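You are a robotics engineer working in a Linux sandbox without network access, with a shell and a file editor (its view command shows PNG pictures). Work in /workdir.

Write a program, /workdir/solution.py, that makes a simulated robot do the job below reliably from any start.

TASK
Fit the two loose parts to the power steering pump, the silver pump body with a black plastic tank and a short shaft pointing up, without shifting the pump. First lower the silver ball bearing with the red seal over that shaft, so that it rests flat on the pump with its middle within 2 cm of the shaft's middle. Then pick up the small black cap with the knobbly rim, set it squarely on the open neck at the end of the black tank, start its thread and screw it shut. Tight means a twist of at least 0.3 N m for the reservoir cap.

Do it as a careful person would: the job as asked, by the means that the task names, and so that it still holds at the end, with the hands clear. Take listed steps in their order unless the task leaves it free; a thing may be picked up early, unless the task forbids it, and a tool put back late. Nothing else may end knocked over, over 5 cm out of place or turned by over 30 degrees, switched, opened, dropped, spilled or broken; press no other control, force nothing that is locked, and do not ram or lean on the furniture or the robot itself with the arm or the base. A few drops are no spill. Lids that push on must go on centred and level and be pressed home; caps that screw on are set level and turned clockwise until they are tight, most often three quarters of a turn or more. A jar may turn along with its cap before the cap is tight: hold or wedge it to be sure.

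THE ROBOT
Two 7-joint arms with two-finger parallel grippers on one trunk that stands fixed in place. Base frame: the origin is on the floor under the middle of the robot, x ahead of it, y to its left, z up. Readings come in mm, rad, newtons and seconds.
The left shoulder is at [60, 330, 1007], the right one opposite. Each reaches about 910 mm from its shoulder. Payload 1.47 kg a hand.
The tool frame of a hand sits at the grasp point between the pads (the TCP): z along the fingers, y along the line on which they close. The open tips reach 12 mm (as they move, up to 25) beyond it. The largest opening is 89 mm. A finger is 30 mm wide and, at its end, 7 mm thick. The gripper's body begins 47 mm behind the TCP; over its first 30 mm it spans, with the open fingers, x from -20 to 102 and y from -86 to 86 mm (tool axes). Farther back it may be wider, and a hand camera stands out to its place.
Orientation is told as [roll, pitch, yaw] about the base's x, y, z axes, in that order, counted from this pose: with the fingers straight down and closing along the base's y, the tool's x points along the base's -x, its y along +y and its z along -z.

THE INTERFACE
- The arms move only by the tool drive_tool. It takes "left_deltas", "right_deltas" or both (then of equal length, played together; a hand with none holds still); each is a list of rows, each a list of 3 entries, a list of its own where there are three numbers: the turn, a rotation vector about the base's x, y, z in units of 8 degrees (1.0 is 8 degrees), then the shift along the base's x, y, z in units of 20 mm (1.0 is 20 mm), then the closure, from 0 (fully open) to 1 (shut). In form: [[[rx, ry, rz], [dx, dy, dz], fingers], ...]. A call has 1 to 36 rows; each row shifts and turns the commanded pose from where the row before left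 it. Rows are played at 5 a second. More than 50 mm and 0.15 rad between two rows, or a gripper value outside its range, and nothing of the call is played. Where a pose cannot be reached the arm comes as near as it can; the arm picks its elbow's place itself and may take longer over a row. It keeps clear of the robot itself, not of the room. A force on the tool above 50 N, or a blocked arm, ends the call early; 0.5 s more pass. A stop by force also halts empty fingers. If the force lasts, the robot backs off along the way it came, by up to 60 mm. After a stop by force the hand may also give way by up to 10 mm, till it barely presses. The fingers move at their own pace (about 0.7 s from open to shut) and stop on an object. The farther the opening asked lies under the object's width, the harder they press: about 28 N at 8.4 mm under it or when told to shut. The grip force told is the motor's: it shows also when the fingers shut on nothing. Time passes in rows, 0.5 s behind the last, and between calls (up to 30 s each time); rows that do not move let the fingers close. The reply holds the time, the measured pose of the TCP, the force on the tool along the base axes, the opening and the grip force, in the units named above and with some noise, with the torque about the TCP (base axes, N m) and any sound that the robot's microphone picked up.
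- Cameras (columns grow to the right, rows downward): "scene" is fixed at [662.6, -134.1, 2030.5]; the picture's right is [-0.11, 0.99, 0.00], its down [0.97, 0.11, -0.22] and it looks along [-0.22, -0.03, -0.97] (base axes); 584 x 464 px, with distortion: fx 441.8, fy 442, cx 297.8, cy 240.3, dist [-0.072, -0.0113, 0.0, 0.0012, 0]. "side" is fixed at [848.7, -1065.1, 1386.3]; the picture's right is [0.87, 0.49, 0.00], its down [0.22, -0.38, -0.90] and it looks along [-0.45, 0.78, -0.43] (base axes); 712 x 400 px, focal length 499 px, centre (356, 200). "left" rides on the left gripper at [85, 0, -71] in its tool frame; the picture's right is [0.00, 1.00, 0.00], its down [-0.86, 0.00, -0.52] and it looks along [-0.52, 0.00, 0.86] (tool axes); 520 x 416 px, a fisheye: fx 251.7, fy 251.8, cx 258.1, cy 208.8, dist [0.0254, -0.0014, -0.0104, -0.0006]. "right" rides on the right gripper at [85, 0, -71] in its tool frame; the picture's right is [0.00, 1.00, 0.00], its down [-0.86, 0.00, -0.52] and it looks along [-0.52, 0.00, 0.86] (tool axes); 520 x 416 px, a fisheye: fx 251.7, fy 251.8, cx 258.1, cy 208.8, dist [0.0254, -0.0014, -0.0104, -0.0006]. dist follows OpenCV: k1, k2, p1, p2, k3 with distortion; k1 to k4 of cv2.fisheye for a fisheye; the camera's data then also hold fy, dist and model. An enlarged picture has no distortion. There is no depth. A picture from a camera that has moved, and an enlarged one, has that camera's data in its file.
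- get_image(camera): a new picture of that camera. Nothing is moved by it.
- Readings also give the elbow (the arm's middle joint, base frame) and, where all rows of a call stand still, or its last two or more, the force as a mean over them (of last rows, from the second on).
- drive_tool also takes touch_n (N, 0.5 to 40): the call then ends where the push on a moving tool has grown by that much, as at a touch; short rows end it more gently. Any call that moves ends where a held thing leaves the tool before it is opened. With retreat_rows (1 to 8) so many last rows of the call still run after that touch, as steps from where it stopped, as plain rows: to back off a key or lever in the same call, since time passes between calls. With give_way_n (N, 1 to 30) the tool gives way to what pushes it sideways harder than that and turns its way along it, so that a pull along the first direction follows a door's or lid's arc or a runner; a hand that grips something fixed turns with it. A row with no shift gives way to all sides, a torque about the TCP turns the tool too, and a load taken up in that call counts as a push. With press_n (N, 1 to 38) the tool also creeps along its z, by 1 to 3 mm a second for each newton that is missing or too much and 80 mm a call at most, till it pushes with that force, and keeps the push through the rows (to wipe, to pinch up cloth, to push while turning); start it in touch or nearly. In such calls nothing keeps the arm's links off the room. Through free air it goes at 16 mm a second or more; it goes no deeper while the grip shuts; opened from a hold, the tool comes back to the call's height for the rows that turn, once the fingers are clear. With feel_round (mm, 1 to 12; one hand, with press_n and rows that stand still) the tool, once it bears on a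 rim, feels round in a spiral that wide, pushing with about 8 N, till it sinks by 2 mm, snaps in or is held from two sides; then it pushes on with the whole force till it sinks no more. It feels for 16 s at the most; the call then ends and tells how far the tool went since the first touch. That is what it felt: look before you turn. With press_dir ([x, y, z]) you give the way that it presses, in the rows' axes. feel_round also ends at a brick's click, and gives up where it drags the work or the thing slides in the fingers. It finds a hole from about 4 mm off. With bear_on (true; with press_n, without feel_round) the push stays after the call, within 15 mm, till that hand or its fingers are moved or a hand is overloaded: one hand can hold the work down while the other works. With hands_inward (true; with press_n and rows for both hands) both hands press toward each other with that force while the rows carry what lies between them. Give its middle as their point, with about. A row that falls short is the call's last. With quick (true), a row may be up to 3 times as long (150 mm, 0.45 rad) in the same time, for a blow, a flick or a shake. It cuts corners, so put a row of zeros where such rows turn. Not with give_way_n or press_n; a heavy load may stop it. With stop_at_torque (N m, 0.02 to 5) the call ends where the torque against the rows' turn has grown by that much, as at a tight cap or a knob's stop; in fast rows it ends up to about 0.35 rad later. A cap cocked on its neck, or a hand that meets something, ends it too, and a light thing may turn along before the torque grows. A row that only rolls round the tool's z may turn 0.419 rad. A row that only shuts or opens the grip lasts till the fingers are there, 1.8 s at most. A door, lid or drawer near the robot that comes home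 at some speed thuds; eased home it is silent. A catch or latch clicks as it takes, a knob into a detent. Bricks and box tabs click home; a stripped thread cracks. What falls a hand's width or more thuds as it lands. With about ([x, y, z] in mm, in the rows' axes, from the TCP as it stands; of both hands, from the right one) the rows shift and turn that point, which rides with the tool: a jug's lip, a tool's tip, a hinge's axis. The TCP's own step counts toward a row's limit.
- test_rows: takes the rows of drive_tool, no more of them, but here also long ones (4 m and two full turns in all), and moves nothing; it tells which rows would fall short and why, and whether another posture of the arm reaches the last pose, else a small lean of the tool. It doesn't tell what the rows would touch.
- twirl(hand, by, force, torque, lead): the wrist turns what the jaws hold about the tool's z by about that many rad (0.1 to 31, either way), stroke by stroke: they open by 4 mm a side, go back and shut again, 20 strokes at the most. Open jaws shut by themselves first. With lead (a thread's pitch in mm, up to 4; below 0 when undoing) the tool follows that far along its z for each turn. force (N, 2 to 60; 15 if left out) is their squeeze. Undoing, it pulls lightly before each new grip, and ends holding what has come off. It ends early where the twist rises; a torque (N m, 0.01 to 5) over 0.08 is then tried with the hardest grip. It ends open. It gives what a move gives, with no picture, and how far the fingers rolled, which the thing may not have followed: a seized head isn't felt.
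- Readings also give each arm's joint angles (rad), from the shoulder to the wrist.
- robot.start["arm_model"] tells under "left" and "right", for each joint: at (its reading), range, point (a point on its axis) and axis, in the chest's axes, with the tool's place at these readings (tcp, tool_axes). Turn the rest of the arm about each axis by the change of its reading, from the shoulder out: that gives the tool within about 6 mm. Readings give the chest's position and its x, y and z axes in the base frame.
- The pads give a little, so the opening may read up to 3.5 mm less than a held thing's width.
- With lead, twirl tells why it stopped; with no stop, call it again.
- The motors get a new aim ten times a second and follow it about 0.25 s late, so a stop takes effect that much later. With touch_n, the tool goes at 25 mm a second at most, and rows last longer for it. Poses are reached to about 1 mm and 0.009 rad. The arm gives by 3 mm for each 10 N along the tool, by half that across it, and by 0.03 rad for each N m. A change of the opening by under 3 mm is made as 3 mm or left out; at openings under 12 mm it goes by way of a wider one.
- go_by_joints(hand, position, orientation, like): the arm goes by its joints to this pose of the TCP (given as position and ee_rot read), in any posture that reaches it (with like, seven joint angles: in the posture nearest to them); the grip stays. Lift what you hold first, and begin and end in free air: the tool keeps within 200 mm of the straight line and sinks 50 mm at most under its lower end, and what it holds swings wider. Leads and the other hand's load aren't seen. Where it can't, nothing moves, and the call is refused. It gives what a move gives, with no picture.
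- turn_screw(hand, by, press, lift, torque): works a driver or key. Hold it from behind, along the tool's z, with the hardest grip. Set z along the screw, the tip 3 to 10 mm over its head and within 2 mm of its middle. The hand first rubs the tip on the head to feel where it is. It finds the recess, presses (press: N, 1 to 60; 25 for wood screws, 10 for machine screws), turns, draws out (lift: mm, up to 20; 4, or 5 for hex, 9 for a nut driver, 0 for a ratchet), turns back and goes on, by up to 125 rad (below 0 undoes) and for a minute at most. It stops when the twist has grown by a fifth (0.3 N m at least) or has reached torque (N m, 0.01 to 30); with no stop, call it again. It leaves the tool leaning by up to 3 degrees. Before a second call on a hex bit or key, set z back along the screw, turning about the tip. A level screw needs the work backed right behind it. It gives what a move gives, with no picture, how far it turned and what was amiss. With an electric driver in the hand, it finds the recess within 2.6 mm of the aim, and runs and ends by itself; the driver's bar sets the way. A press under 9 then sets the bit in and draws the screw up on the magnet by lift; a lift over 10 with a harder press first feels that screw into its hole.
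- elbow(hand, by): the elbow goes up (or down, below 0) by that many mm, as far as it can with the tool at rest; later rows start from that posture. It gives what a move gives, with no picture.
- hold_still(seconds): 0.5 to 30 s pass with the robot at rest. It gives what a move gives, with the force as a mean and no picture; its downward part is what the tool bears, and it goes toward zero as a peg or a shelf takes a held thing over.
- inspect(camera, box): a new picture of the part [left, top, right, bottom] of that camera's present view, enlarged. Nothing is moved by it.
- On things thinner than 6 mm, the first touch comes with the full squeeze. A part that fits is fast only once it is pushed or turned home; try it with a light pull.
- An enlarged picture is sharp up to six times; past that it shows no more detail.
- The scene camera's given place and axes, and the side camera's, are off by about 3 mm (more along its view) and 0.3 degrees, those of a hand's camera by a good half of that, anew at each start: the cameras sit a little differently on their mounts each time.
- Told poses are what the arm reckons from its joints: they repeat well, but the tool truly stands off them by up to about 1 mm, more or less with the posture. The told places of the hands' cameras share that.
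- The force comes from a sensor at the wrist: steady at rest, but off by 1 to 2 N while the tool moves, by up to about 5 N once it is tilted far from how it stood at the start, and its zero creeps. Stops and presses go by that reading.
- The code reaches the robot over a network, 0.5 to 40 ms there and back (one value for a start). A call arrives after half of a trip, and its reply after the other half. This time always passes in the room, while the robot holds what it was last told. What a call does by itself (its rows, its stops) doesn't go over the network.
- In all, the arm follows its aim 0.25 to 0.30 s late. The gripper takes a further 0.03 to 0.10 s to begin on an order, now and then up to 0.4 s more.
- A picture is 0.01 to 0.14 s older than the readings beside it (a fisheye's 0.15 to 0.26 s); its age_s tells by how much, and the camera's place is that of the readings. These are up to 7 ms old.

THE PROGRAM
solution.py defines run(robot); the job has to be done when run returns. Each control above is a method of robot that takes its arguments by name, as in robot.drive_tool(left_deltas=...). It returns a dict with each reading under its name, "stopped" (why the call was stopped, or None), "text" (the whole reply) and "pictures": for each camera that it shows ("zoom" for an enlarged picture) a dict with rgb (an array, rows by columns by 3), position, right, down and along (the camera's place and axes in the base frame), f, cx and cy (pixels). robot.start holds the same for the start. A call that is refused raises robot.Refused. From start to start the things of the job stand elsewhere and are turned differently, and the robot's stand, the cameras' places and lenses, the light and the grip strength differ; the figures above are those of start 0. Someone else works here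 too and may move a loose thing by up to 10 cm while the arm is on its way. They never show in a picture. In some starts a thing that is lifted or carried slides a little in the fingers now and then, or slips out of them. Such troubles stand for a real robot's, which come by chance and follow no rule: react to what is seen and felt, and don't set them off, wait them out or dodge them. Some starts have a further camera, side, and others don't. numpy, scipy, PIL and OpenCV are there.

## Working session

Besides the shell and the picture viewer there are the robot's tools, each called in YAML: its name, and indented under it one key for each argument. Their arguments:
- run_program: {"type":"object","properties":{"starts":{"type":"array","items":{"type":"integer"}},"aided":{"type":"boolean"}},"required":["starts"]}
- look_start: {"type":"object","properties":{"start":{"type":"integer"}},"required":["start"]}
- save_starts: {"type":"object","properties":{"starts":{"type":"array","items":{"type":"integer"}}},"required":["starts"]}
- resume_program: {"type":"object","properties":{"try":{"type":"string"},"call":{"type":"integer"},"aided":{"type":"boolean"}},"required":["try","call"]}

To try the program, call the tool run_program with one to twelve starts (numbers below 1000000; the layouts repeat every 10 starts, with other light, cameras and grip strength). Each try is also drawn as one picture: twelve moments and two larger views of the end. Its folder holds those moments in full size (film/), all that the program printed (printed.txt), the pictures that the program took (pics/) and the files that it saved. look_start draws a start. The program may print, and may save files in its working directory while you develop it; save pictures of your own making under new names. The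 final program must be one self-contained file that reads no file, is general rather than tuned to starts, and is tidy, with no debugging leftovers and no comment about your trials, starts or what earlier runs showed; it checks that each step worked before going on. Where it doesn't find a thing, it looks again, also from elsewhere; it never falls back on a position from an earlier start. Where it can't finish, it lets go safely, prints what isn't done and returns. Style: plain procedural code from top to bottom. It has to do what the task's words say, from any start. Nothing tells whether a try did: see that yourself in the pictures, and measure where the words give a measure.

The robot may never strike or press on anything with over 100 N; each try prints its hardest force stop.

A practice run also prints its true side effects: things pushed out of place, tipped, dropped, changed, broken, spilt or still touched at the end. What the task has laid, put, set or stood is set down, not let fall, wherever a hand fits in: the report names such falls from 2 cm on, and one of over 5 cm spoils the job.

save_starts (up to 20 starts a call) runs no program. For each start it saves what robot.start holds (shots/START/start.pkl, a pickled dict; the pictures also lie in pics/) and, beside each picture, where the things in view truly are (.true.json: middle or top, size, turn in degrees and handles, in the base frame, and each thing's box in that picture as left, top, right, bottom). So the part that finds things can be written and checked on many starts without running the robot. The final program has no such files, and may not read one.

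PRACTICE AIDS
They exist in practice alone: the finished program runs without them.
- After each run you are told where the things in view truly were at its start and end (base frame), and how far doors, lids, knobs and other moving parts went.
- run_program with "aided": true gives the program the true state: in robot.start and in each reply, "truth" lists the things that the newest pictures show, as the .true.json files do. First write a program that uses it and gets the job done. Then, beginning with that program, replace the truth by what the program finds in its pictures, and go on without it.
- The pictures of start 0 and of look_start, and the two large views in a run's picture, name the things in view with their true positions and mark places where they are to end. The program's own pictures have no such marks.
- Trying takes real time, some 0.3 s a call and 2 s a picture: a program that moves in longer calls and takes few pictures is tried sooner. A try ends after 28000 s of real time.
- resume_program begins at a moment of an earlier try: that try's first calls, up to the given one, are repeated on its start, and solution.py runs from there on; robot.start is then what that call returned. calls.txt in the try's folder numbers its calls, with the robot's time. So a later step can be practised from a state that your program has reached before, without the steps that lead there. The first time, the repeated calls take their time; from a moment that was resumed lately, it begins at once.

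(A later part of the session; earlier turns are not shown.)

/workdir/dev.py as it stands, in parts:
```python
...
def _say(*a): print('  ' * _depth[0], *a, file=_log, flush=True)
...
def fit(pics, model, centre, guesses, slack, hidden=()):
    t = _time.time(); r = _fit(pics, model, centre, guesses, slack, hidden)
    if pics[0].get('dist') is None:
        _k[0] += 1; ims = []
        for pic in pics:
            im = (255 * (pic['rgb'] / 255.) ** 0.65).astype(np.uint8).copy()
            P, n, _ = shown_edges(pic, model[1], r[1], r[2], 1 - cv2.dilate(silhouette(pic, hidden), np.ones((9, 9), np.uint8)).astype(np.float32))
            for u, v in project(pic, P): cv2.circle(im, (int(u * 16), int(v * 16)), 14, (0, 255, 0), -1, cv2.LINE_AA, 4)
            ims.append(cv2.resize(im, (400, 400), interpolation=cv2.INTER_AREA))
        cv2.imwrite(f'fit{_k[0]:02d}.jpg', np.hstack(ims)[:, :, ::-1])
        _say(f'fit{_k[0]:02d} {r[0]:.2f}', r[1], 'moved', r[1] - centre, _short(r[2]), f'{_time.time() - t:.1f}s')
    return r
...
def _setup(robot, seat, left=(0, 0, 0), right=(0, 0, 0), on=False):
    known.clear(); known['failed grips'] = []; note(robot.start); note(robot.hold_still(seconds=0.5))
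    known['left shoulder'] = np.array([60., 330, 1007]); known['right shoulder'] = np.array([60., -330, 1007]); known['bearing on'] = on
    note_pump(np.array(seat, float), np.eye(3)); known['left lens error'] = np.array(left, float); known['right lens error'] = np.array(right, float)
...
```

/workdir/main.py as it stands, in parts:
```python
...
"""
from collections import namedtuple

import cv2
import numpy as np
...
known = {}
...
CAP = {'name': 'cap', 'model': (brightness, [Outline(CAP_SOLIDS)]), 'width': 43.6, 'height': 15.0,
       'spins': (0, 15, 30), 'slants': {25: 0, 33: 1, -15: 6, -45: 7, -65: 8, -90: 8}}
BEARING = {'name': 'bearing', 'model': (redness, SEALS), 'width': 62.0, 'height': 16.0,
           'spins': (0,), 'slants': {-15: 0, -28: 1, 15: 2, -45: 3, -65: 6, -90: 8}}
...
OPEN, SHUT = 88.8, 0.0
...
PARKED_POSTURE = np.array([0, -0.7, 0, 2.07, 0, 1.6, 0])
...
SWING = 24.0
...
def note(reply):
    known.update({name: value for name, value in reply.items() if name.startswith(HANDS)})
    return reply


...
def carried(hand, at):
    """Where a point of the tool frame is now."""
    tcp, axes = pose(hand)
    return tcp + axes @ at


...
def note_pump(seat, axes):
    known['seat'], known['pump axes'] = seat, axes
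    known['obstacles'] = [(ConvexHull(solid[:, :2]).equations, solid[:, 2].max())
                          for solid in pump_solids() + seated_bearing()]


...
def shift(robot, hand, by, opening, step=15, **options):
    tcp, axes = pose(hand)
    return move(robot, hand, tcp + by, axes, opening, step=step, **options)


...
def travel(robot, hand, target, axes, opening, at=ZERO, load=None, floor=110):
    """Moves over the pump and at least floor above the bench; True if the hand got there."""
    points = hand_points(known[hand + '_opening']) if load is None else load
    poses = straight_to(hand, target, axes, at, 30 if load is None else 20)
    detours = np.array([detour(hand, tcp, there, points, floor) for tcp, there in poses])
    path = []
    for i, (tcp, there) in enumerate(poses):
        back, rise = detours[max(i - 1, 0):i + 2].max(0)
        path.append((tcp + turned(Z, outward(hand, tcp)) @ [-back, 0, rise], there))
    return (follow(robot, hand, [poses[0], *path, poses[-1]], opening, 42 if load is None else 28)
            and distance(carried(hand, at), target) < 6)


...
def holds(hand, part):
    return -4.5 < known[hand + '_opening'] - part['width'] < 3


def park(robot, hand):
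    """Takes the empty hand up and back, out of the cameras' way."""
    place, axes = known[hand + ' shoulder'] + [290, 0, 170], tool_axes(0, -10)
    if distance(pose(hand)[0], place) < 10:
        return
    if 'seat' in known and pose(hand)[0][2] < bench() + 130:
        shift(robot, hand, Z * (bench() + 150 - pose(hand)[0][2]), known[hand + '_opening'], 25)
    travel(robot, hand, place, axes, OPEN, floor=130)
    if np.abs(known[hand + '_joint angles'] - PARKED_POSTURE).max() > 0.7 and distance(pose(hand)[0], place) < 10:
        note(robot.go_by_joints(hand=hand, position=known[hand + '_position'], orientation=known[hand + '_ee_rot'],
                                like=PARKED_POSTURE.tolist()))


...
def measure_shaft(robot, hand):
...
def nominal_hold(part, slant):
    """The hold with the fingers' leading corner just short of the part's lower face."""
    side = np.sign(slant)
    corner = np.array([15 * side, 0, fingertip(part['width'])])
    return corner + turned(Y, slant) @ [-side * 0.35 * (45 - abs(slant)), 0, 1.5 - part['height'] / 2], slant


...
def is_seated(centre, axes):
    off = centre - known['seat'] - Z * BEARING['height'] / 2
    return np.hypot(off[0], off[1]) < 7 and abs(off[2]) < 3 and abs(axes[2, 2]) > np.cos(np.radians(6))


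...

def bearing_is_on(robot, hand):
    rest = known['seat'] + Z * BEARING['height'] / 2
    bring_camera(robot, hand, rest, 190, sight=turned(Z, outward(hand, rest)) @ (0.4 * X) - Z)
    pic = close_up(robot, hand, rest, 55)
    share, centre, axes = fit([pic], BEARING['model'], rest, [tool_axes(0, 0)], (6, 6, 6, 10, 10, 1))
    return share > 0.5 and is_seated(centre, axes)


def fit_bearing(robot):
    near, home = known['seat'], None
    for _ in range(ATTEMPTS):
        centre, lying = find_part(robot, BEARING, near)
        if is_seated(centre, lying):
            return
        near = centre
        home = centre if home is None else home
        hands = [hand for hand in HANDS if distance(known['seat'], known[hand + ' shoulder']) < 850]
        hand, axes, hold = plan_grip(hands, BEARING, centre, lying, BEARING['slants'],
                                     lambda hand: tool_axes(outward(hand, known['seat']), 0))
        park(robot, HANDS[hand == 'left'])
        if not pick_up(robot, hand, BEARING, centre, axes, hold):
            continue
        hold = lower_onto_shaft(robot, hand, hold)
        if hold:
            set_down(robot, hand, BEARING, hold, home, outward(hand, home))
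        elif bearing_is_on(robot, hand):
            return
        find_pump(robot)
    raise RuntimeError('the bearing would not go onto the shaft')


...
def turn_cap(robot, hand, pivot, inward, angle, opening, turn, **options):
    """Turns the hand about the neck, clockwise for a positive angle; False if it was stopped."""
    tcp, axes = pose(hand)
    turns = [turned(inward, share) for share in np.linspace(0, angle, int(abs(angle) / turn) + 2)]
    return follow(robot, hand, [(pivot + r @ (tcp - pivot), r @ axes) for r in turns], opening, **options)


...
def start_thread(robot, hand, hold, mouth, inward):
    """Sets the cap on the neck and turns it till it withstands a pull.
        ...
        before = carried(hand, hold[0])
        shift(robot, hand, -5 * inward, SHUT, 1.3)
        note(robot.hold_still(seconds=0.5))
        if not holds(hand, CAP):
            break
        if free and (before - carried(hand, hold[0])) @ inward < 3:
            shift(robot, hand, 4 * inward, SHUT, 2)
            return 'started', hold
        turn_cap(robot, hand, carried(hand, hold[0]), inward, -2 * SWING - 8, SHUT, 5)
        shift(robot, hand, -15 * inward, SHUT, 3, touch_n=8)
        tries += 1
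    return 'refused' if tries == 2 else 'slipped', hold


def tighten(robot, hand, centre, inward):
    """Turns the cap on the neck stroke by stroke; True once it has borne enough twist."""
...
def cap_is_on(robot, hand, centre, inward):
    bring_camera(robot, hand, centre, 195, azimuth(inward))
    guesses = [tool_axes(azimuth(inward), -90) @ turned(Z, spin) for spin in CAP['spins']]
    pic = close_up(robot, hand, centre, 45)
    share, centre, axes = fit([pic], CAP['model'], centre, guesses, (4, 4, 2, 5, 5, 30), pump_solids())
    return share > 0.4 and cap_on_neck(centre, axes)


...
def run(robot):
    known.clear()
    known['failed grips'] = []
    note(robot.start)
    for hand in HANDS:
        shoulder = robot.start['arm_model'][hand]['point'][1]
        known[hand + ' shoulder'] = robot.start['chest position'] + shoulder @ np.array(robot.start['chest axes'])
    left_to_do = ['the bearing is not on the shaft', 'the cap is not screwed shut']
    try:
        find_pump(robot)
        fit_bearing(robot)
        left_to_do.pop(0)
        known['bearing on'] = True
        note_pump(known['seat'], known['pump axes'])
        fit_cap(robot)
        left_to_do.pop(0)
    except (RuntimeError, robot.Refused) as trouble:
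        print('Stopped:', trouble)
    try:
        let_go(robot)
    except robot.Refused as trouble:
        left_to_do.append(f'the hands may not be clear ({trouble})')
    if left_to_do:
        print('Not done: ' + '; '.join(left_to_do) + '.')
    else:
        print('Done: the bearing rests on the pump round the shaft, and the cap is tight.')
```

```bash
cd /workdir && python - <<'EOF'
s = open('main.py').read()
a = """    path = []
    for i, (tcp, there) in enumerate(poses):
        back, rise = detours[max(i - 1, 0):i + 2].max(0)
"""
b = """    path, ahead = [], 1 if load is None else 3
    for i, (tcp, there) in enumerate(poses):
        back, rise = detours[max(i - ahead, 0):i + ahead + 1].max(0)
"""
assert a in s; s = s.replace(a, b); open('main.py', 'w').write(s)
EOF
grep "start_thread\|lens\|measure_neck ->\|fit04" runs/034_start41/log.txt | cut -c1-120
cat > e2.py <<'EOF'

_mh = measure_hold
def measure_hold(robot, hand, part, hold):
    at, slant = _mh(robot, hand, part, (hold[0], 25))
    return at + OFF, slant + ERR
def can_screw(*a): return True
def _run(robot):
    _setup(robot, [674, -72.5, 939.5], left=LENSERR, on=True)
    mouth, inward = np.array(MOUTH), -Y
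    out, hold = start_thread(robot, 'left', nominal_hold(CAP, 25), mouth, inward)
    def truth():
        t = [t for t in robot.get_image(camera='left')['truth'] if 'cap' in t['name']]
        return t and (t[0]['centre'], t[0]['tilt'], t[0]['yaw'])
    print(ERR, OFF, out, truth())
    if out == 'started':
        c = carried('left', hold[0])
        print(tighten(robot, 'left', c, inward), _tw, cap_is_on(robot, 'left', c, inward), truth())
EOF
```

```text
   fit04 0.85 [674.2 -72.6 939. ] moved [-1.2 -0.3 -1. ] [-0.0, 0.0, 1.0] 0.1s
  measure_neck -> ([650.1  98.9 903.9], [ 0. -1.  0.])
 108s #63 start_thread left ([ 6.1  0.  21. ], 25) [650.1  98.9 903.9] [ 0. -1.  0.]
  start_thread -> (started, ([ 5.1 -0.  20.6], 26.07))
 lens [-0.1  1.2 -1.9] [-1.4  0.2  0.8] qmax [0.5 0.8 0.6 2.3 1.2 1.6 2.7] [1.  0.8 0.6 2.4 0.7 1.7 1.9]
```

```bash
cd /workdir && (cat main.py dev.py e2.py; echo "LENSERR = [-0.1, 1.2, -1.9]; MOUTH = [650.1, 98.9, 903.9]; OFF = np.zeros(3); ERR = -9") > solution.py
```

```text
(no output)
```

resume_program:
  try: "034_start41"
  call: 63
  aided: true

```text
start 41: the program ran to its end; ended at 177 s after 67 calls; force stops 0; side effects: steering pump is still touched; picture: runs/041_start41/film.png
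truly, at the start (base frame, mm): sealed ball bearing middle [595.0, -276.0, 868.0], turned -139.0 degrees; power steering pump middle [696.0, -6.0, 900.0], turned 0.0 degrees; pump shaft middle [674.0, -73.0, 953.0], turned to 0.0 degrees (shut 0.0, open 360.0)
truly, at the end (base frame, mm): sealed ball bearing middle [675.0, -72.0, 948.0], turned -137.0 degrees; power steering pump middle [696.0, -6.0, 900.0], turned 0.0 degrees; pump shaft middle [674.0, -72.0, 953.0], turned to -0.0 degrees (shut 0.0, open 360.0); reservoir cap middle [650.0, 108.0, 904.0], turned -180.0 degrees; bare steel backing plate middle [835.0, 50.0, 865.0], turned -90.0 degrees; wire brush middle [835.0, 320.0, 880.0], turned -90.0 degrees; machined pump bracket middle [1031.0, 97.0, 871.0], turned -90.0 degrees; hose clamp middle [1087.0, -67.0, 866.0], turned -90.0 degrees; intake tube middle [1016.0, -282.0, 911.0], turned -90.0 degrees; hose clamp middle [1093.0, -62.0, 879.0], turned -90.0 degrees; steering hose fitting middle [1041.0, 233.0, 870.0], turned -90.0 degrees
truly, parts that move: pump shaft turns from 0 (shut) to 360 (open) degrees: 0 at the start, 0 to 0 on the way, -0 at the end
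-9 [0. 0. 0.] started ([650.0, 109.0, 904.0], 92, 176.0)
True [-0.03, 0.02, -0.0, 0.03, 0.04, 0.04, 0.04, 0.04, 0.02, 0.02, 0.03, 0.02, 0.02, 0.03, 0.05, 0.04, 0.04, 0.04, 0.01, -0.02, 0.03, 0.02, 0.02, 0.02, -0.0, 0.02, 0.03, 0.02, 0.02, 0.04, 0.07, 0.09, 0.15, 0.02, 0.22, 0.27, 0.27, 0.02, -0.03, 0.25, 0.28, 0.31, 0.33, 0.62, 0.62, -0.02] True ([650.0, 108.0, 904.0], 90, -180.0)
```

```bash
cd /workdir && (cat main.py dev.py e2.py; echo "LENSERR = [-0.1, 1.2, -1.9]; MOUTH = [650.1, 98.9, 903.9]; OFF = np.zeros(3); ERR = 15") > solution.py
```

```text
(no output)
```

resume_program:
  try: "034_start41"
  call: 63
  aided: true

```text
start 41: the program ran to its end; ended at 145 s after 24 calls; force stops 0; side effects: steering pump/cap tipped; steering pump is still touched; steering pump/cap is still touched; picture: runs/042_start41/film.png
truly, at the start (base frame, mm): sealed ball bearing middle [595.0, -276.0, 868.0], turned -139.0 degrees; power steering pump middle [696.0, -6.0, 900.0], turned 0.0 degrees; pump shaft middle [674.0, -73.0, 953.0], turned to 0.0 degrees (shut 0.0, open 360.0)
truly, at the end (base frame, mm): sealed ball bearing middle [675.0, -72.0, 948.0], turned -137.0 degrees; power steering pump middle [696.0, -6.0, 900.0], turned 0.0 degrees; reservoir cap middle [651.0, 133.0, 905.0], turned -40.0 degrees; pump shaft middle [674.0, -72.0, 953.0], turned to -0.0 degrees (shut 0.0, open 360.0); bare steel backing plate middle [835.0, 50.0, 865.0], turned -90.0 degrees; wire brush middle [835.0, 320.0, 880.0], turned -90.0 degrees; machined pump bracket middle [1031.0, 97.0, 871.0], turned -90.0 degrees; hose clamp middle [1087.0, -67.0, 866.0], turned -90.0 degrees; intake tube middle [1016.0, -282.0, 911.0], turned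 -90.0 degrees; hose clamp middle [1093.0, -62.0, 879.0], turned -90.0 degrees; steering hose fitting middle [1041.0, 233.0, 870.0], turned -90.0 degrees; marked bag middle [1043.0, 374.0, 867.0], turned -90.0 degrees; sponge middle [835.0, 560.0, 876.0]
truly, parts that move: pump shaft turns from 0 (shut) to 360 (open) degrees: 0 at the start, 0 to 0 on the way, -0 at the end
15 [0. 0. 0.] refused ([651.0, 133.0, 905.0], 78, -40.0)
```

```bash
cd /workdir && grep -c go_by_joints runs/040_*/calls.txt | tr '\n' ' ' && python - <<'EOF'
s = open('main.py').read()
def rep(a, b, n=1):
    global s
    assert s.count(a) == n, (s.count(a), a)
    s = s.replace(a, b)
rep("""        note(robot.go_by_joints(hand=hand, position=known[hand + '_position'], orientation=known[hand + '_ee_rot'],
                                like=PARKED_POSTURE.tolist()))
""", """        with suppress(robot.Refused):
            note(robot.go_by_joints(hand=hand, position=known[hand + '_position'],
                                    orientation=known[hand + '_ee_rot'], like=PARKED_POSTURE.tolist()))
""")
rep("from collections import namedtuple\n", "from collections import namedtuple\nfrom contextlib import suppress\n")
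rep('''"""Takes the empty hand up and back, out of the cameras' way."""''', '''"""Takes the empty hand up and back, out of the cameras' way, and untwists the arm."""''')
rep("""def bearing_is_on(robot, hand):
    rest""", '''def bearing_is_on(robot, hand):
    """Whether the bearing lies flat on its seat, with the pump seen where it should be beneath it."""
    rest''')
rep("""    return share > 0.5 and is_seated(centre, axes)
""", """    known['bearing on'] = share > 0.45 and is_seated(centre, axes)
    return known['bearing on'] and measure_shaft(robot, hand) and is_seated(centre, axes)
""")
rep("""        if is_seated(centre, lying):
            return
        near = centre
""", """        known['bearing on'] = is_seated(centre, lying)
        note_pump(known['seat'], known['pump axes'])
        if known['bearing on']:
            return
        near = centre
""")
rep("""        known['bearing on'] = True
        note_pump(known['seat'], known['pump axes'])
        fit_cap""", """        fit_cap""")
rep("""        turn_cap(robot, hand, carried(hand, hold[0]), inward, -2 * SWING - 8, SHUT, 5)
        shift(robot, hand, -15 * inward, SHUT, 3, touch_n=8)
        tries += 1
""", """        turn_cap(robot, hand, carried(hand, hold[0]), inward, -2 * SWING - 8, SHUT, 5)
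        if not shift(robot, hand, -15 * inward, SHUT, 2, touch_n=8) and holds(hand, CAP):
            return 'started', hold
        tries += 1
""")
open('main.py', 'w').write(s)
d = open('dev.py').read()
d = d.replace("""_say(f'fit{_k[0]:02d} {r[0]:.2f}', r[1],""", """_say(f'fit{_k[0]:02d} {r[0]:.2f}', _sys._getframe(1).f_code.co_name + ('B' if model is BEARING['model'] else 'C' if model is CAP['model'] else '+' if known.get('bearing on') and model is SHAFT_MODEL else ''), r[1],""")
open('dev.py', 'w').write(d)
EOF
cat > shares.py <<'EOF'
import sys, glob, collections, numpy as np
S = collections.defaultdict(list)
for n in sys.argv[1:]:
    for f in glob.glob(f'runs/{n}_*/log.txt'):
        for l in open(f):
            p = l.split()
            if p and p[0].startswith('fit'): S[p[2]].append(float(p[1]))
for k, v in S.items():
    v = np.sort(v); print(k, len(v), 'lost', int((v < 0.15).sum()), 'low', v[v >= 0.15][:4].tolist(), 'median', np.median(v).round(2))
EOF
cat main.py dev.py > solution.py
```

```text
runs/040_start10/calls.txt:3 runs/040_start11/calls.txt:1 runs/040_start12/calls.txt:4 runs/040_start17/calls.txt:5 runs/040_start18/calls.txt:4 runs/040_start19/calls.txt:2 
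```

run_program:
  starts: [50]

```text
start 50: the program ran to its end; ended at 175 s after 113 calls; force stops 0; side effects: none; picture: runs/043_start50/film.png
truly, at the start (base frame, mm): sealed ball bearing middle [754.0, -443.0, 868.0], turned -167.0 degrees; power steering pump middle [696.0, -56.0, 900.0], turned 0.0 degrees; reservoir cap middle [620.0, 220.0, 867.0], turned -90.0 degrees; pump shaft middle [674.0, -123.0, 953.0], turned to 0.0 degrees (shut 0.0, open 360.0)
truly, at the end (base frame, mm): sealed ball bearing middle [675.0, -123.0, 948.0], turned -173.0 degrees; power steering pump middle [696.0, -56.0, 900.0], turned 0.0 degrees; pump shaft middle [674.0, -122.0, 953.0], turned to -0.0 degrees (shut 0.0, open 360.0)
truly, parts that move: pump shaft turns from 0 (shut) to 360 (open) degrees: 0 at the start, 0 to 0 on the way, -0 at the end
Done: the bearing rests on the pump round the shaft, and the cap is tight.
```

```bash
cd /workdir && python summ.py '043'; grep "^ *fit" runs/043*/log.txt | cut -c1-110
```

```text
043_start50 FP#0 Pb-15#23 Pc25#59 started tw27:0.84 | low [0.47, 0.48, 0.6] Done
   fit01 0.48 fit_tank [ 676.4 -121.1  942.3] moved [-2.6  5.9 -4.5] [0.0, 0.0, 1.0] 0.1s
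     fit02 0.89 calibrate [ 676.5  234.1 1002. ] moved [ 0.5  2.  -1.6] [-0.0, -0.42, -0.91] 0.1s
     fit03 0.81 calibrate [ 674.  -361.8 1005.9] moved [-1.9  1.2  3.8] [-0.0, 0.42, -0.91] 0.1s
   fit04 0.84 measure_shaft [ 674.2 -123.4  939.2] moved [-2.2 -2.3 -3. ] [-0.0, 0.0, 1.0] 0.1s
     fit05 0.88 examineB [ 753.7 -444.4  866.5] moved [-2.3 -3.4 -0.7] [-0.0, -0.0, -1.0] 0.1s
   fit06 0.71 straddleB [ 754.2 -444.2  867.6] moved [0.4 0.2 1. ] [-0.03, -0.01, -1.0] 0.2s
     fit07 0.62 measure_holdB [ 754.6 -444.   889.8] moved [ 0.3 -0.6  0.6] [-0.03, -0.0, -1.0] 0.1s
     fit08 0.62 measure_holdB [ 674.  -124.   987.1] moved [ 0.3 -0.7 -0.1] [0.0, 0.0, -1.0] 0.2s
   fit09 0.74 bearing_is_onB [ 674.8 -123.9  947.5] moved [ 0.6 -0.5  0.3] [0.04, 0.02, -1.0] 0.1s
   fit10 0.47 measure_shaft+ [ 674.3 -123.6  940.4] moved [ 0.1 -0.2  1.1] [-0.0, 0.0, 1.0] 0.1s
     fit11 0.95 examineC [620.  218.7 867.4] moved [-6.1  5.1 -1. ] [0.0, -0.0, -1.0] 0.1s
   fit12 0.86 measure_neck [649.7  48.9 904. ] moved [-0.3 -0.1 -0.3] [-0.0, -1.0, 0.0] 0.1s
   fit13 0.60 straddleC [619.8 218.8 867. ] moved [-0.2  0.1 -0.4] [-0.0, -0.01, -1.0] 0.2s
     fit14 0.78 measure_holdC [649.5 102.5 903.2] moved [-0.9  0.2 -1.2] [-0.01, -1.0, 0.01] 0.1s
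   fit15 0.75 cap_is_onC [650.9  57.2 903.5] moved [ 0.1 -0.3  0.1] [-0.01, -1.0, -0.01] 0.2s
```

```bash
cd /workdir && wc -l main.py dev.py && ls runs | tail -5 && sed -n 1,330p main.py
```

```text
 1056 main.py
   81 dev.py
 1137 total
040_start18
040_start19
041_start41
042_start41
043_start50
"""Lowers the ball bearing over the power steering pump's shaft, then screws the cap onto its tank.

Lengths are in mm and angles in degrees. A pose is a point and a matrix whose columns are the axes.
Things are spotted in a wide picture, then measured by fitting their outlines to enlarged ones.
"""
from collections import namedtuple
from contextlib import suppress

import cv2
import numpy as np
from scipy import fft
from scipy.spatial import ConvexHull
from scipy.spatial.transform import Rotation

X, Y, Z = np.eye(3)
ZERO = np.zeros(3)
HANDS = ('left', 'right')

# The newest readings, and what has been measured of the cameras and the pump.
known = {}


# ---------------------------------------------------------------- geometry

def unit(vector):
    return vector / np.linalg.norm(vector)


def distance(a, b):
    return float(np.linalg.norm(a - b))


def turned(axis, angle):
    return Rotation.from_rotvec(np.radians(angle) * np.asarray(axis, float)).as_matrix()


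def azimuth(vector):
    return np.degrees(np.arctan2(vector[1], vector[0]))


def wrapped(angle):
    return (angle + 180) % 360 - 180


def circle(radius, z=0.0, x=0.0, y=0.0, angles=np.arange(0, 360, 7.5)):
    angles = np.radians(angles)
    return np.column_stack([x + radius * np.cos(angles), y + radius * np.sin(angles), np.full(len(angles), z)])


def prism(corners, low, high):
    return np.array([(corner[0], corner[1], z) for corner in corners for z in (low, high)], float)


def box(x0, x1, y0, y1, z0, z1):
    return prism([(x0, y0), (x0, y1), (x1, y0), (x1, y1)], z0, z1)


def post(radius, low, high):
    return prism(circle(radius, angles=np.arange(0, 360, 30)), low, high)


def placed(solids, centre, axes):
    return [solid @ axes.T + centre for solid in solids]


# ---------------------------------------------------------------- pictures

def project(pic, points):
    """The pixels at which points of the base frame show."""
    seen = (points - np.array(pic['position'])) @ np.array([pic['right'], pic['down'], pic['along']]).T
    x, y, z = seen[..., 0], seen[..., 1], seen[..., 2]
    k = pic.get('dist')
    if pic.get('model') == 'fisheye':
        r = np.hypot(x, y) + 1e-9
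        t = np.minimum(np.arctan2(r, z), 1.5)
        scale = t * (1 + k[0] * t**2 + k[1] * t**4 + k[2] * t**6 + k[3] * t**8) / r
        u, v = x * scale, y * scale
    else:
        u, v = x / np.maximum(z, 5), y / np.maximum(z, 5)
        if k is not None:
            r2 = np.minimum(u * u + v * v, 1.5)
            scale = 1 + k[0] * r2 + k[1] * r2**2 + k[4] * r2**3
            u, v = (u * scale + 2 * k[2] * u * v + k[3] * (r2 + 2 * u * u),
                    v * scale + 2 * k[3] * u * v + k[2] * (r2 + 2 * v * v))
    return np.stack([pic['f'] * u + pic['cx'], pic.get('fy', pic['f']) * v + pic['cy']], -1)


def sample(image, pixels):
    pixels = pixels.astype(np.float32)
    return cv2.remap(image, pixels[..., 0], pixels[..., 1], cv2.INTER_LINEAR)


def brightness(rgb):
    grey = rgb.astype(np.float32).mean(2)
    return grey / np.float32(np.percentile(grey, 85) + 1)


def redness(rgb):
    colour = rgb.astype(np.float32) + 8
    colour /= colour[brightness(rgb) > 0.7].mean(0)
    return (colour[..., 0] - colour[..., 1:].max(2)) / (colour[..., 0] + 0.2)


def slopes(image, blur):
    image = cv2.GaussianBlur(image, (0, 0), blur)
    return np.dstack([cv2.Sobel(image, -1, 1, 0), cv2.Sobel(image, -1, 0, 1)]) * np.float32(blur * 2.5 / 8)


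def silhouette(pic, solids):
    mask = np.zeros(pic['rgb'].shape[:2], np.uint8)
    for solid in solids:
        cv2.fillConvexPoly(mask, cv2.convexHull(np.round(project(pic, solid)).astype(np.int32)), 1)
    return mask


# ---------------------------------------------------------------- shapes
# A model names the image in which it shows, and lists its outlines. Each is a union of convex solids.
# Its sign is +1 where the image rises across it outwards and -1 where it falls. A flat mark shows only
# from the side that it is facing, +1 or -1 along the model's z.

Outline = namedtuple('Outline', 'solids sign facing', defaults=(1, 0))

# The pump: its origin is where the bearing rests on the shaft, and its neck points along y.
SEAT_HEIGHT, SHAFT_TOP = 80.0, 30.0
NECK = np.array([-24.2, 172.6, -36.0])
TANK_TOP = np.array([40.0, 72.0, -7.0])
TANK = [prism([(-47, 95), (-49, 156), (-42, 163), (4, 165), (60, 128), (67, 101)], -62, -9),
        prism([(-57, 85), (-57, 93), (72, 102), (88, 95), (88, 89)], -76, -2),
        prism([(-40, 86), (-26, 68), (19, 65), (84, 88)], -62, -9),
        prism([(19, 65), (69, 23), (85, 26), (83, 88)], -62, -9),
        prism([(14, 61), (20, 66), (89, 1), (80, -9)], -76, -12)]
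BODY = [prism([(-16, 41), (11, 60), (57, 1), (36, -16)], -80, -14), box(45, 68, -28, 5, -60, -35),
        post(48, -80, -18), post(20, -18, 0), post(10, 0, SHAFT_TOP), box(-40, -8, 160, 173, -52, -20)]
EARS = [(-25.5, 32.0), (-26.8, -23.6), (28.3, -28.0)]
TANK_MODEL = brightness, [Outline(TANK)]
SHAFT_MODEL = brightness, [Outline([circle(15)] + [circle(4.1, -18.5, *ear) for ear in EARS]),
                           Outline([circle(18.1)] + [circle(7.8, -18.5, *ear) for ear in EARS], -1)]

# The neck alone: its origin is in the mouth, and z points into the tank.
NECK_MODEL = brightness, [Outline([np.vstack([circle(15.1), circle(15.8, 0.7), circle(15.8, 8)])])]
NECK_ROOT = [box(-60, 60, -60, 60, 6.5, 60)]

# The loose parts: the origin is in the middle, and z points to the face that goes on the pump.
# A slant is the angle from the tool's z to the held part's z; each comes with a cost of using it.
LOBES = np.array([-16.9, -5.6, 5.6, 16.9, 163.1, 174.4, 185.6, 196.9])
CAP_SLICES = [(LOBES + angle, np.array([19.3, 21.9, 21.9, 19.3] * 2)) for angle in (0, 45, 90, 135)]
CAP_SLICES.append((np.add.outer(np.arange(0, 360, 45), [-16.9, 16.9]).ravel(), 19.3))
CAP_SOLIDS = [np.vstack([circle(radii - bevel, z, angles=angles)
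                         for bevel, z in ((1.5, -7.5), (0, -6), (0, 6), (1.5, 7.5))])
              for angles, radii in CAP_SLICES]
SEALS = [Outline([circle(radius, 7.3 * face)], sign, face) for radius, sign in ((25, -1), (19.35, 1)) for face in (-1, 1)]
CAP = {'name': 'cap', 'model': (brightness, [Outline(CAP_SOLIDS)]), 'width': 43.6, 'height': 15.0,
       'spins': (0, 15, 30), 'slants': {25: 0, 33: 1, -15: 6, -45: 7, -65: 8, -90: 8}}
BEARING = {'name': 'bearing', 'model': (redness, SEALS), 'width': 62.0, 'height': 16.0,
           'spins': (0,), 'slants': {-15: 0, -28: 1, 15: 2, -45: 3, -65: 6, -90: 8}}

# The hand, in its tool frame.
OPEN, SHUT = 88.8, 0.0
REST_AXES = np.diag([-1.0, 1.0, -1.0])
LENS = np.array([85.0, 0.0, -71.0])
LENS_AXES = np.array([[0, 1, 0], [-0.856, 0, -0.518], [-0.518, 0, 0.856]])
FINGERS_MODEL = brightness, [Outline([solid * (1, side, 1) for side in (-1, 1) for solid in (
    box(-14.5, 14.5, 46.2, 52.8, -25, 11.5), box(-14.6, 14.6, 44.8, 46.2, -25, 11.2))])]
FINGER_ROOTS = [solid * (1, side, 1) for side in (-1, 1)
                for solid in (box(-25, 25, 50, 70, -45, -6), box(-25, 0, 35, 60, -45, -20))]

# The arm: where its wrist lies in the tool frame, and how far from the shoulder that can go.
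WRIST = np.array([0.0, 0.0, -247.0])
WRIST_OFFSET, FULL_STRETCH = 76.0, 640.0
PARKED_POSTURE = np.array([0, -0.7, 0, 2.07, 0, 1.6, 0])

ATTEMPTS = 20
ROOM = 170.0
SWING = 24.0
TIGHT, ENOUGH = 0.6, 0.48

CELL = 3.0
AREA = np.stack(np.meshgrid(np.arange(240, 1104, CELL), np.arange(-900, 900, CELL), indexing='ij'), -1)


def fingertip(opening):
    """How far the fingers reach beyond the TCP; they swing forward as they close."""
    return np.sqrt(55**2 - (opening / 2 - 8.9)**2) - 30


def hand_solids(opening):
    tip, half = fingertip(opening), opening / 2
    finger = [box(-15, 15, half, half + 9, tip - 45, tip), box(-15, 15, half, half + 42, -77, tip - 38)]
    return [solid * (1, side, 1) for side in (-1, 1) for solid in finger] + [
        box(-20, 20, -62, 62, -77, -47), box(20, 102, -25, 25, -110, -47), box(-45, 45, -62, 62, -200, -77)]


def hand_points(opening):
    grids = [np.meshgrid(*(np.linspace(low, high, int((high - low) / 14) + 2)
                           for low, high in zip(solid.min(0), solid.max(0)))) for solid in hand_solids(opening)]
    return np.vstack([np.reshape(grid, (3, -1)).T for grid in grids])


# ---------------------------------------------------------------- fitting a model to pictures

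def trace(pic, solids, clear):
    """Points along the outline of the solids in the picture, its outward normals, and which are in the clear."""
    hulls = [solid[cv2.convexHull(project(pic, solid).astype(np.float32), returnPoints=False).ravel()]
             for solid in solids]
    starts, ends = np.vstack(hulls), np.vstack([np.roll(hull, -1, 0) for hull in hulls])
    runs = project(pic, ends) - project(pic, starts)
    lengths = np.linalg.norm(runs, axis=1) + 1e-9
    walked = np.cumsum(lengths)
    marks = np.linspace(0.01, 0.999, int(np.clip(walked[-1] / 4, 20, 900))) * walked[-1]
    edge = np.searchsorted(walked, marks)
    points = ends[edge] + (starts - ends)[edge] * ((walked[edge] - marks) / lengths[edge])[:, None]
    normals = runs[edge][:, ::-1] * [1, -1] / lengths[edge, None]
    beside = (project(pic, points) + 2.5 * normals)[None]
    outer = sample(1 - silhouette(pic, solids).astype(np.float32), beside)[0] > 0.6
    return points[outer], normals[outer], sample(clear, beside)[0][outer] > 0.6


def shown_edges(pic, outlines, centre, axes, clear):
    """The points of a model's outlines that show, the ways in which the image rises there, and how many are hidden."""
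    towards = axes[:, 2] @ unit(pic['position'] - centre)
    points, normals, hidden = np.zeros((0, 3)), np.zeros((0, 2)), 0
    for solids, sign, facing in outlines:
        if facing == 0 or facing * towards > 0.2:
            traced, outwards, shown = trace(pic, placed(solids, centre, axes), clear)
            points, normals = np.vstack([points, traced[shown]]), np.vstack([normals, sign * outwards[shown]])
            hidden += np.sum(~shown)
    return points, normals, hidden


def best_shift(coarse, pixels, normals, spread):
    """The shift in the picture that lays a whole outline on the most edges."""
    reach = int(min(spread, 80)) + 1
    size = 2 * reach + 1
    field = cv2.copyMakeBorder(coarse, reach, reach, reach, reach, cv2.BORDER_CONSTANT)
    score = np.zeros((size, size), np.float32)
    cells = np.clip(pixels / 3, 0, np.array(coarse.shape[1::-1]) - 1).astype(int)
    for (u, v), (across, down) in zip(cells[::2], normals[::2].astype(np.float32)):
        score += field[v:v + size, u:u + size, 0] * across + field[v:v + size, u:u + size, 1] * down
    steps = 3.0 * np.arange(-reach, reach + 1)
    score *= np.exp(-(steps[:, None]**2 + steps**2) / (40 * spread**2))
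    v, u = np.unravel_index(score.argmax(), score.shape)
    return np.array([steps[u], steps[v]])


def nearest_edges(fine, pixels, normals, reach):
    """How far along each normal the picture's edge lies, and a weight from 0 to 1 for it."""
    steps = np.arange(-reach - 1, reach + 1.1, 0.5)
    found = sample(fine, pixels[:, None] + steps[:, None] * normals[:, None])
    rise = np.einsum('ijk,ik->ij', found, normals)
    askew = np.abs(np.einsum('ijk,ik->ij', found, normals[:, ::-1] * [1, -1]))
    peak = (rise[:, 1:-1] >= rise[:, :-2]) & (rise[:, 1:-1] > rise[:, 2:])
    merit = peak * (rise - askew)[:, 1:-1] * np.exp(-0.5 * (steps[1:-1] / reach)**2)
    each, best = np.arange(len(pixels)), merit.argmax(1) + 1
    before, top, after = rise[each, best - 1], rise[each, best], rise[each, best + 1]
    miss = steps[best] + np.clip(0.25 * (before - after) / np.minimum(before - 2 * top + after, -1e-6), -1, 1)
    return miss, np.clip(merit.max(1) / 0.08, 0, 1) / (1 + (2 * miss / reach)**2)


def fit(pics, model, centre, guesses, slack, hidden=()):
    """The share of the model's outline that lies on edges at its best pose, and that pose.

    It starts from centre with each of the axes in guesses. slack tells how far these may be off:
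    along the base's x, y and z, and about the model's own. Edges on hidden solids are left out.
    """
    channel, outlines = model
    slack = np.array(slack, float)
    views = []
    for pic in pics:
        image = channel(pic['rgb'])
        coarse = slopes(cv2.resize(image, None, fx=1 / 3, fy=1 / 3, interpolation=cv2.INTER_AREA), 1.0)
        coarse /= np.linalg.norm(coarse, axis=2, keepdims=True) + 0.15
        clear = 1 - cv2.dilate(silhouette(pic, hidden), np.ones((9, 9), np.uint8)).astype(np.float32)
        views.append((pic, coarse, slopes(image, 1.2), clear))
    best = 0.0, centre, guesses[0]
    for guess in guesses:
        change = np.zeros(6)
        for reach in (None, 18, 14, 10, 7, 5, 4, 3, 2, 2):
            middle, axes = centre + change[:3], guess @ turned([*change[3:5], 0], 1) @ turned(Z, change[5])
            equations, shares = [], []
            for pic, coarse, fine, clear in views:
                points, normals, unseen = shown_edges(pic, outlines, middle, axes, clear)
                if len(points) < 12:
                    continue
                pixels = project(pic, points)
                if reach is None:
                    spread = slack[:2].max() * pic['f'] / distance(centre, pic['position'])
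                    miss, weight = normals @ best_shift(coarse, pixels, normals, spread), np.full(len(pixels), 0.05)
                else:
                    miss, weight = nearest_edges(fine, pixels, normals, reach)
                turns = [np.cross(np.radians(axis), points - middle) for axis in (guess[:, 0], guess[:, 1], axes[:, 2])]
                effects = [((project(pic, points + nudge) - pixels) * normals).sum(1) for nudge in (X, Y, Z, *turns)]
                equations.append(np.column_stack([*effects, miss, weight]))
                shares.append(weight.sum() / max(len(points), 0.4 * (len(points) + unseen)))
            if not equations:
                break
            table = np.vstack(equations)
            effects, miss, weight = table[:, :6], table[:, 6], table[:, 7]
            pull = 0.2 * effects.T * weight
            change += np.linalg.solve(pull @ effects + np.diag(slack**-2), pull @ miss - change / slack**2)
        else:
            share = sum(shares) / (0.9 * len(shares) + 0.1 * len(views))
            if share > best[0]:
                best = share, middle, axes
    return best


# ---------------------------------------------------------------- spotting things in a wide picture

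def plan_view(pic, image, height):
    return sample(image, project(pic, np.dstack([AREA, np.full(AREA.shape[:2], height)])))


def near_pump():
    """Which cells of a plan view an arm can reach, not too far from the pump."""
    seat, left, right = (np.linalg.norm(AREA - known[name][:2], axis=2)
                         for name in ('seat', 'left shoulder', 'right shoulder'))
    return (seat < 560) & (np.minimum(left, right) < 870)


def spot_pump(pic):
    """The likeliest poses of the pump, by the outline of its black tank."""
    image = np.log(brightness(pic['rgb']) + 0.1)
    heights = range(750, 1100, 50)
    fields = [slopes(plan_view(pic, image, height), 2.0)[::2, ::2] @ [1, 1j] for height in heights]
    fields = fft.fft2([field / (np.abs(field) + 0.3) for field in fields])
    found = []
    for yaw in range(0, 360, 8):
        shape = np.ones(AREA.shape[:2], np.float32)
        for solid in placed(TANK, ZERO, turned(Z, yaw)):
            cv2.fillConvexPoly(shape, cv2.convexHull(np.round(solid[:, 1::-1] / CELL + 80).astype(np.int32)), 0)
```

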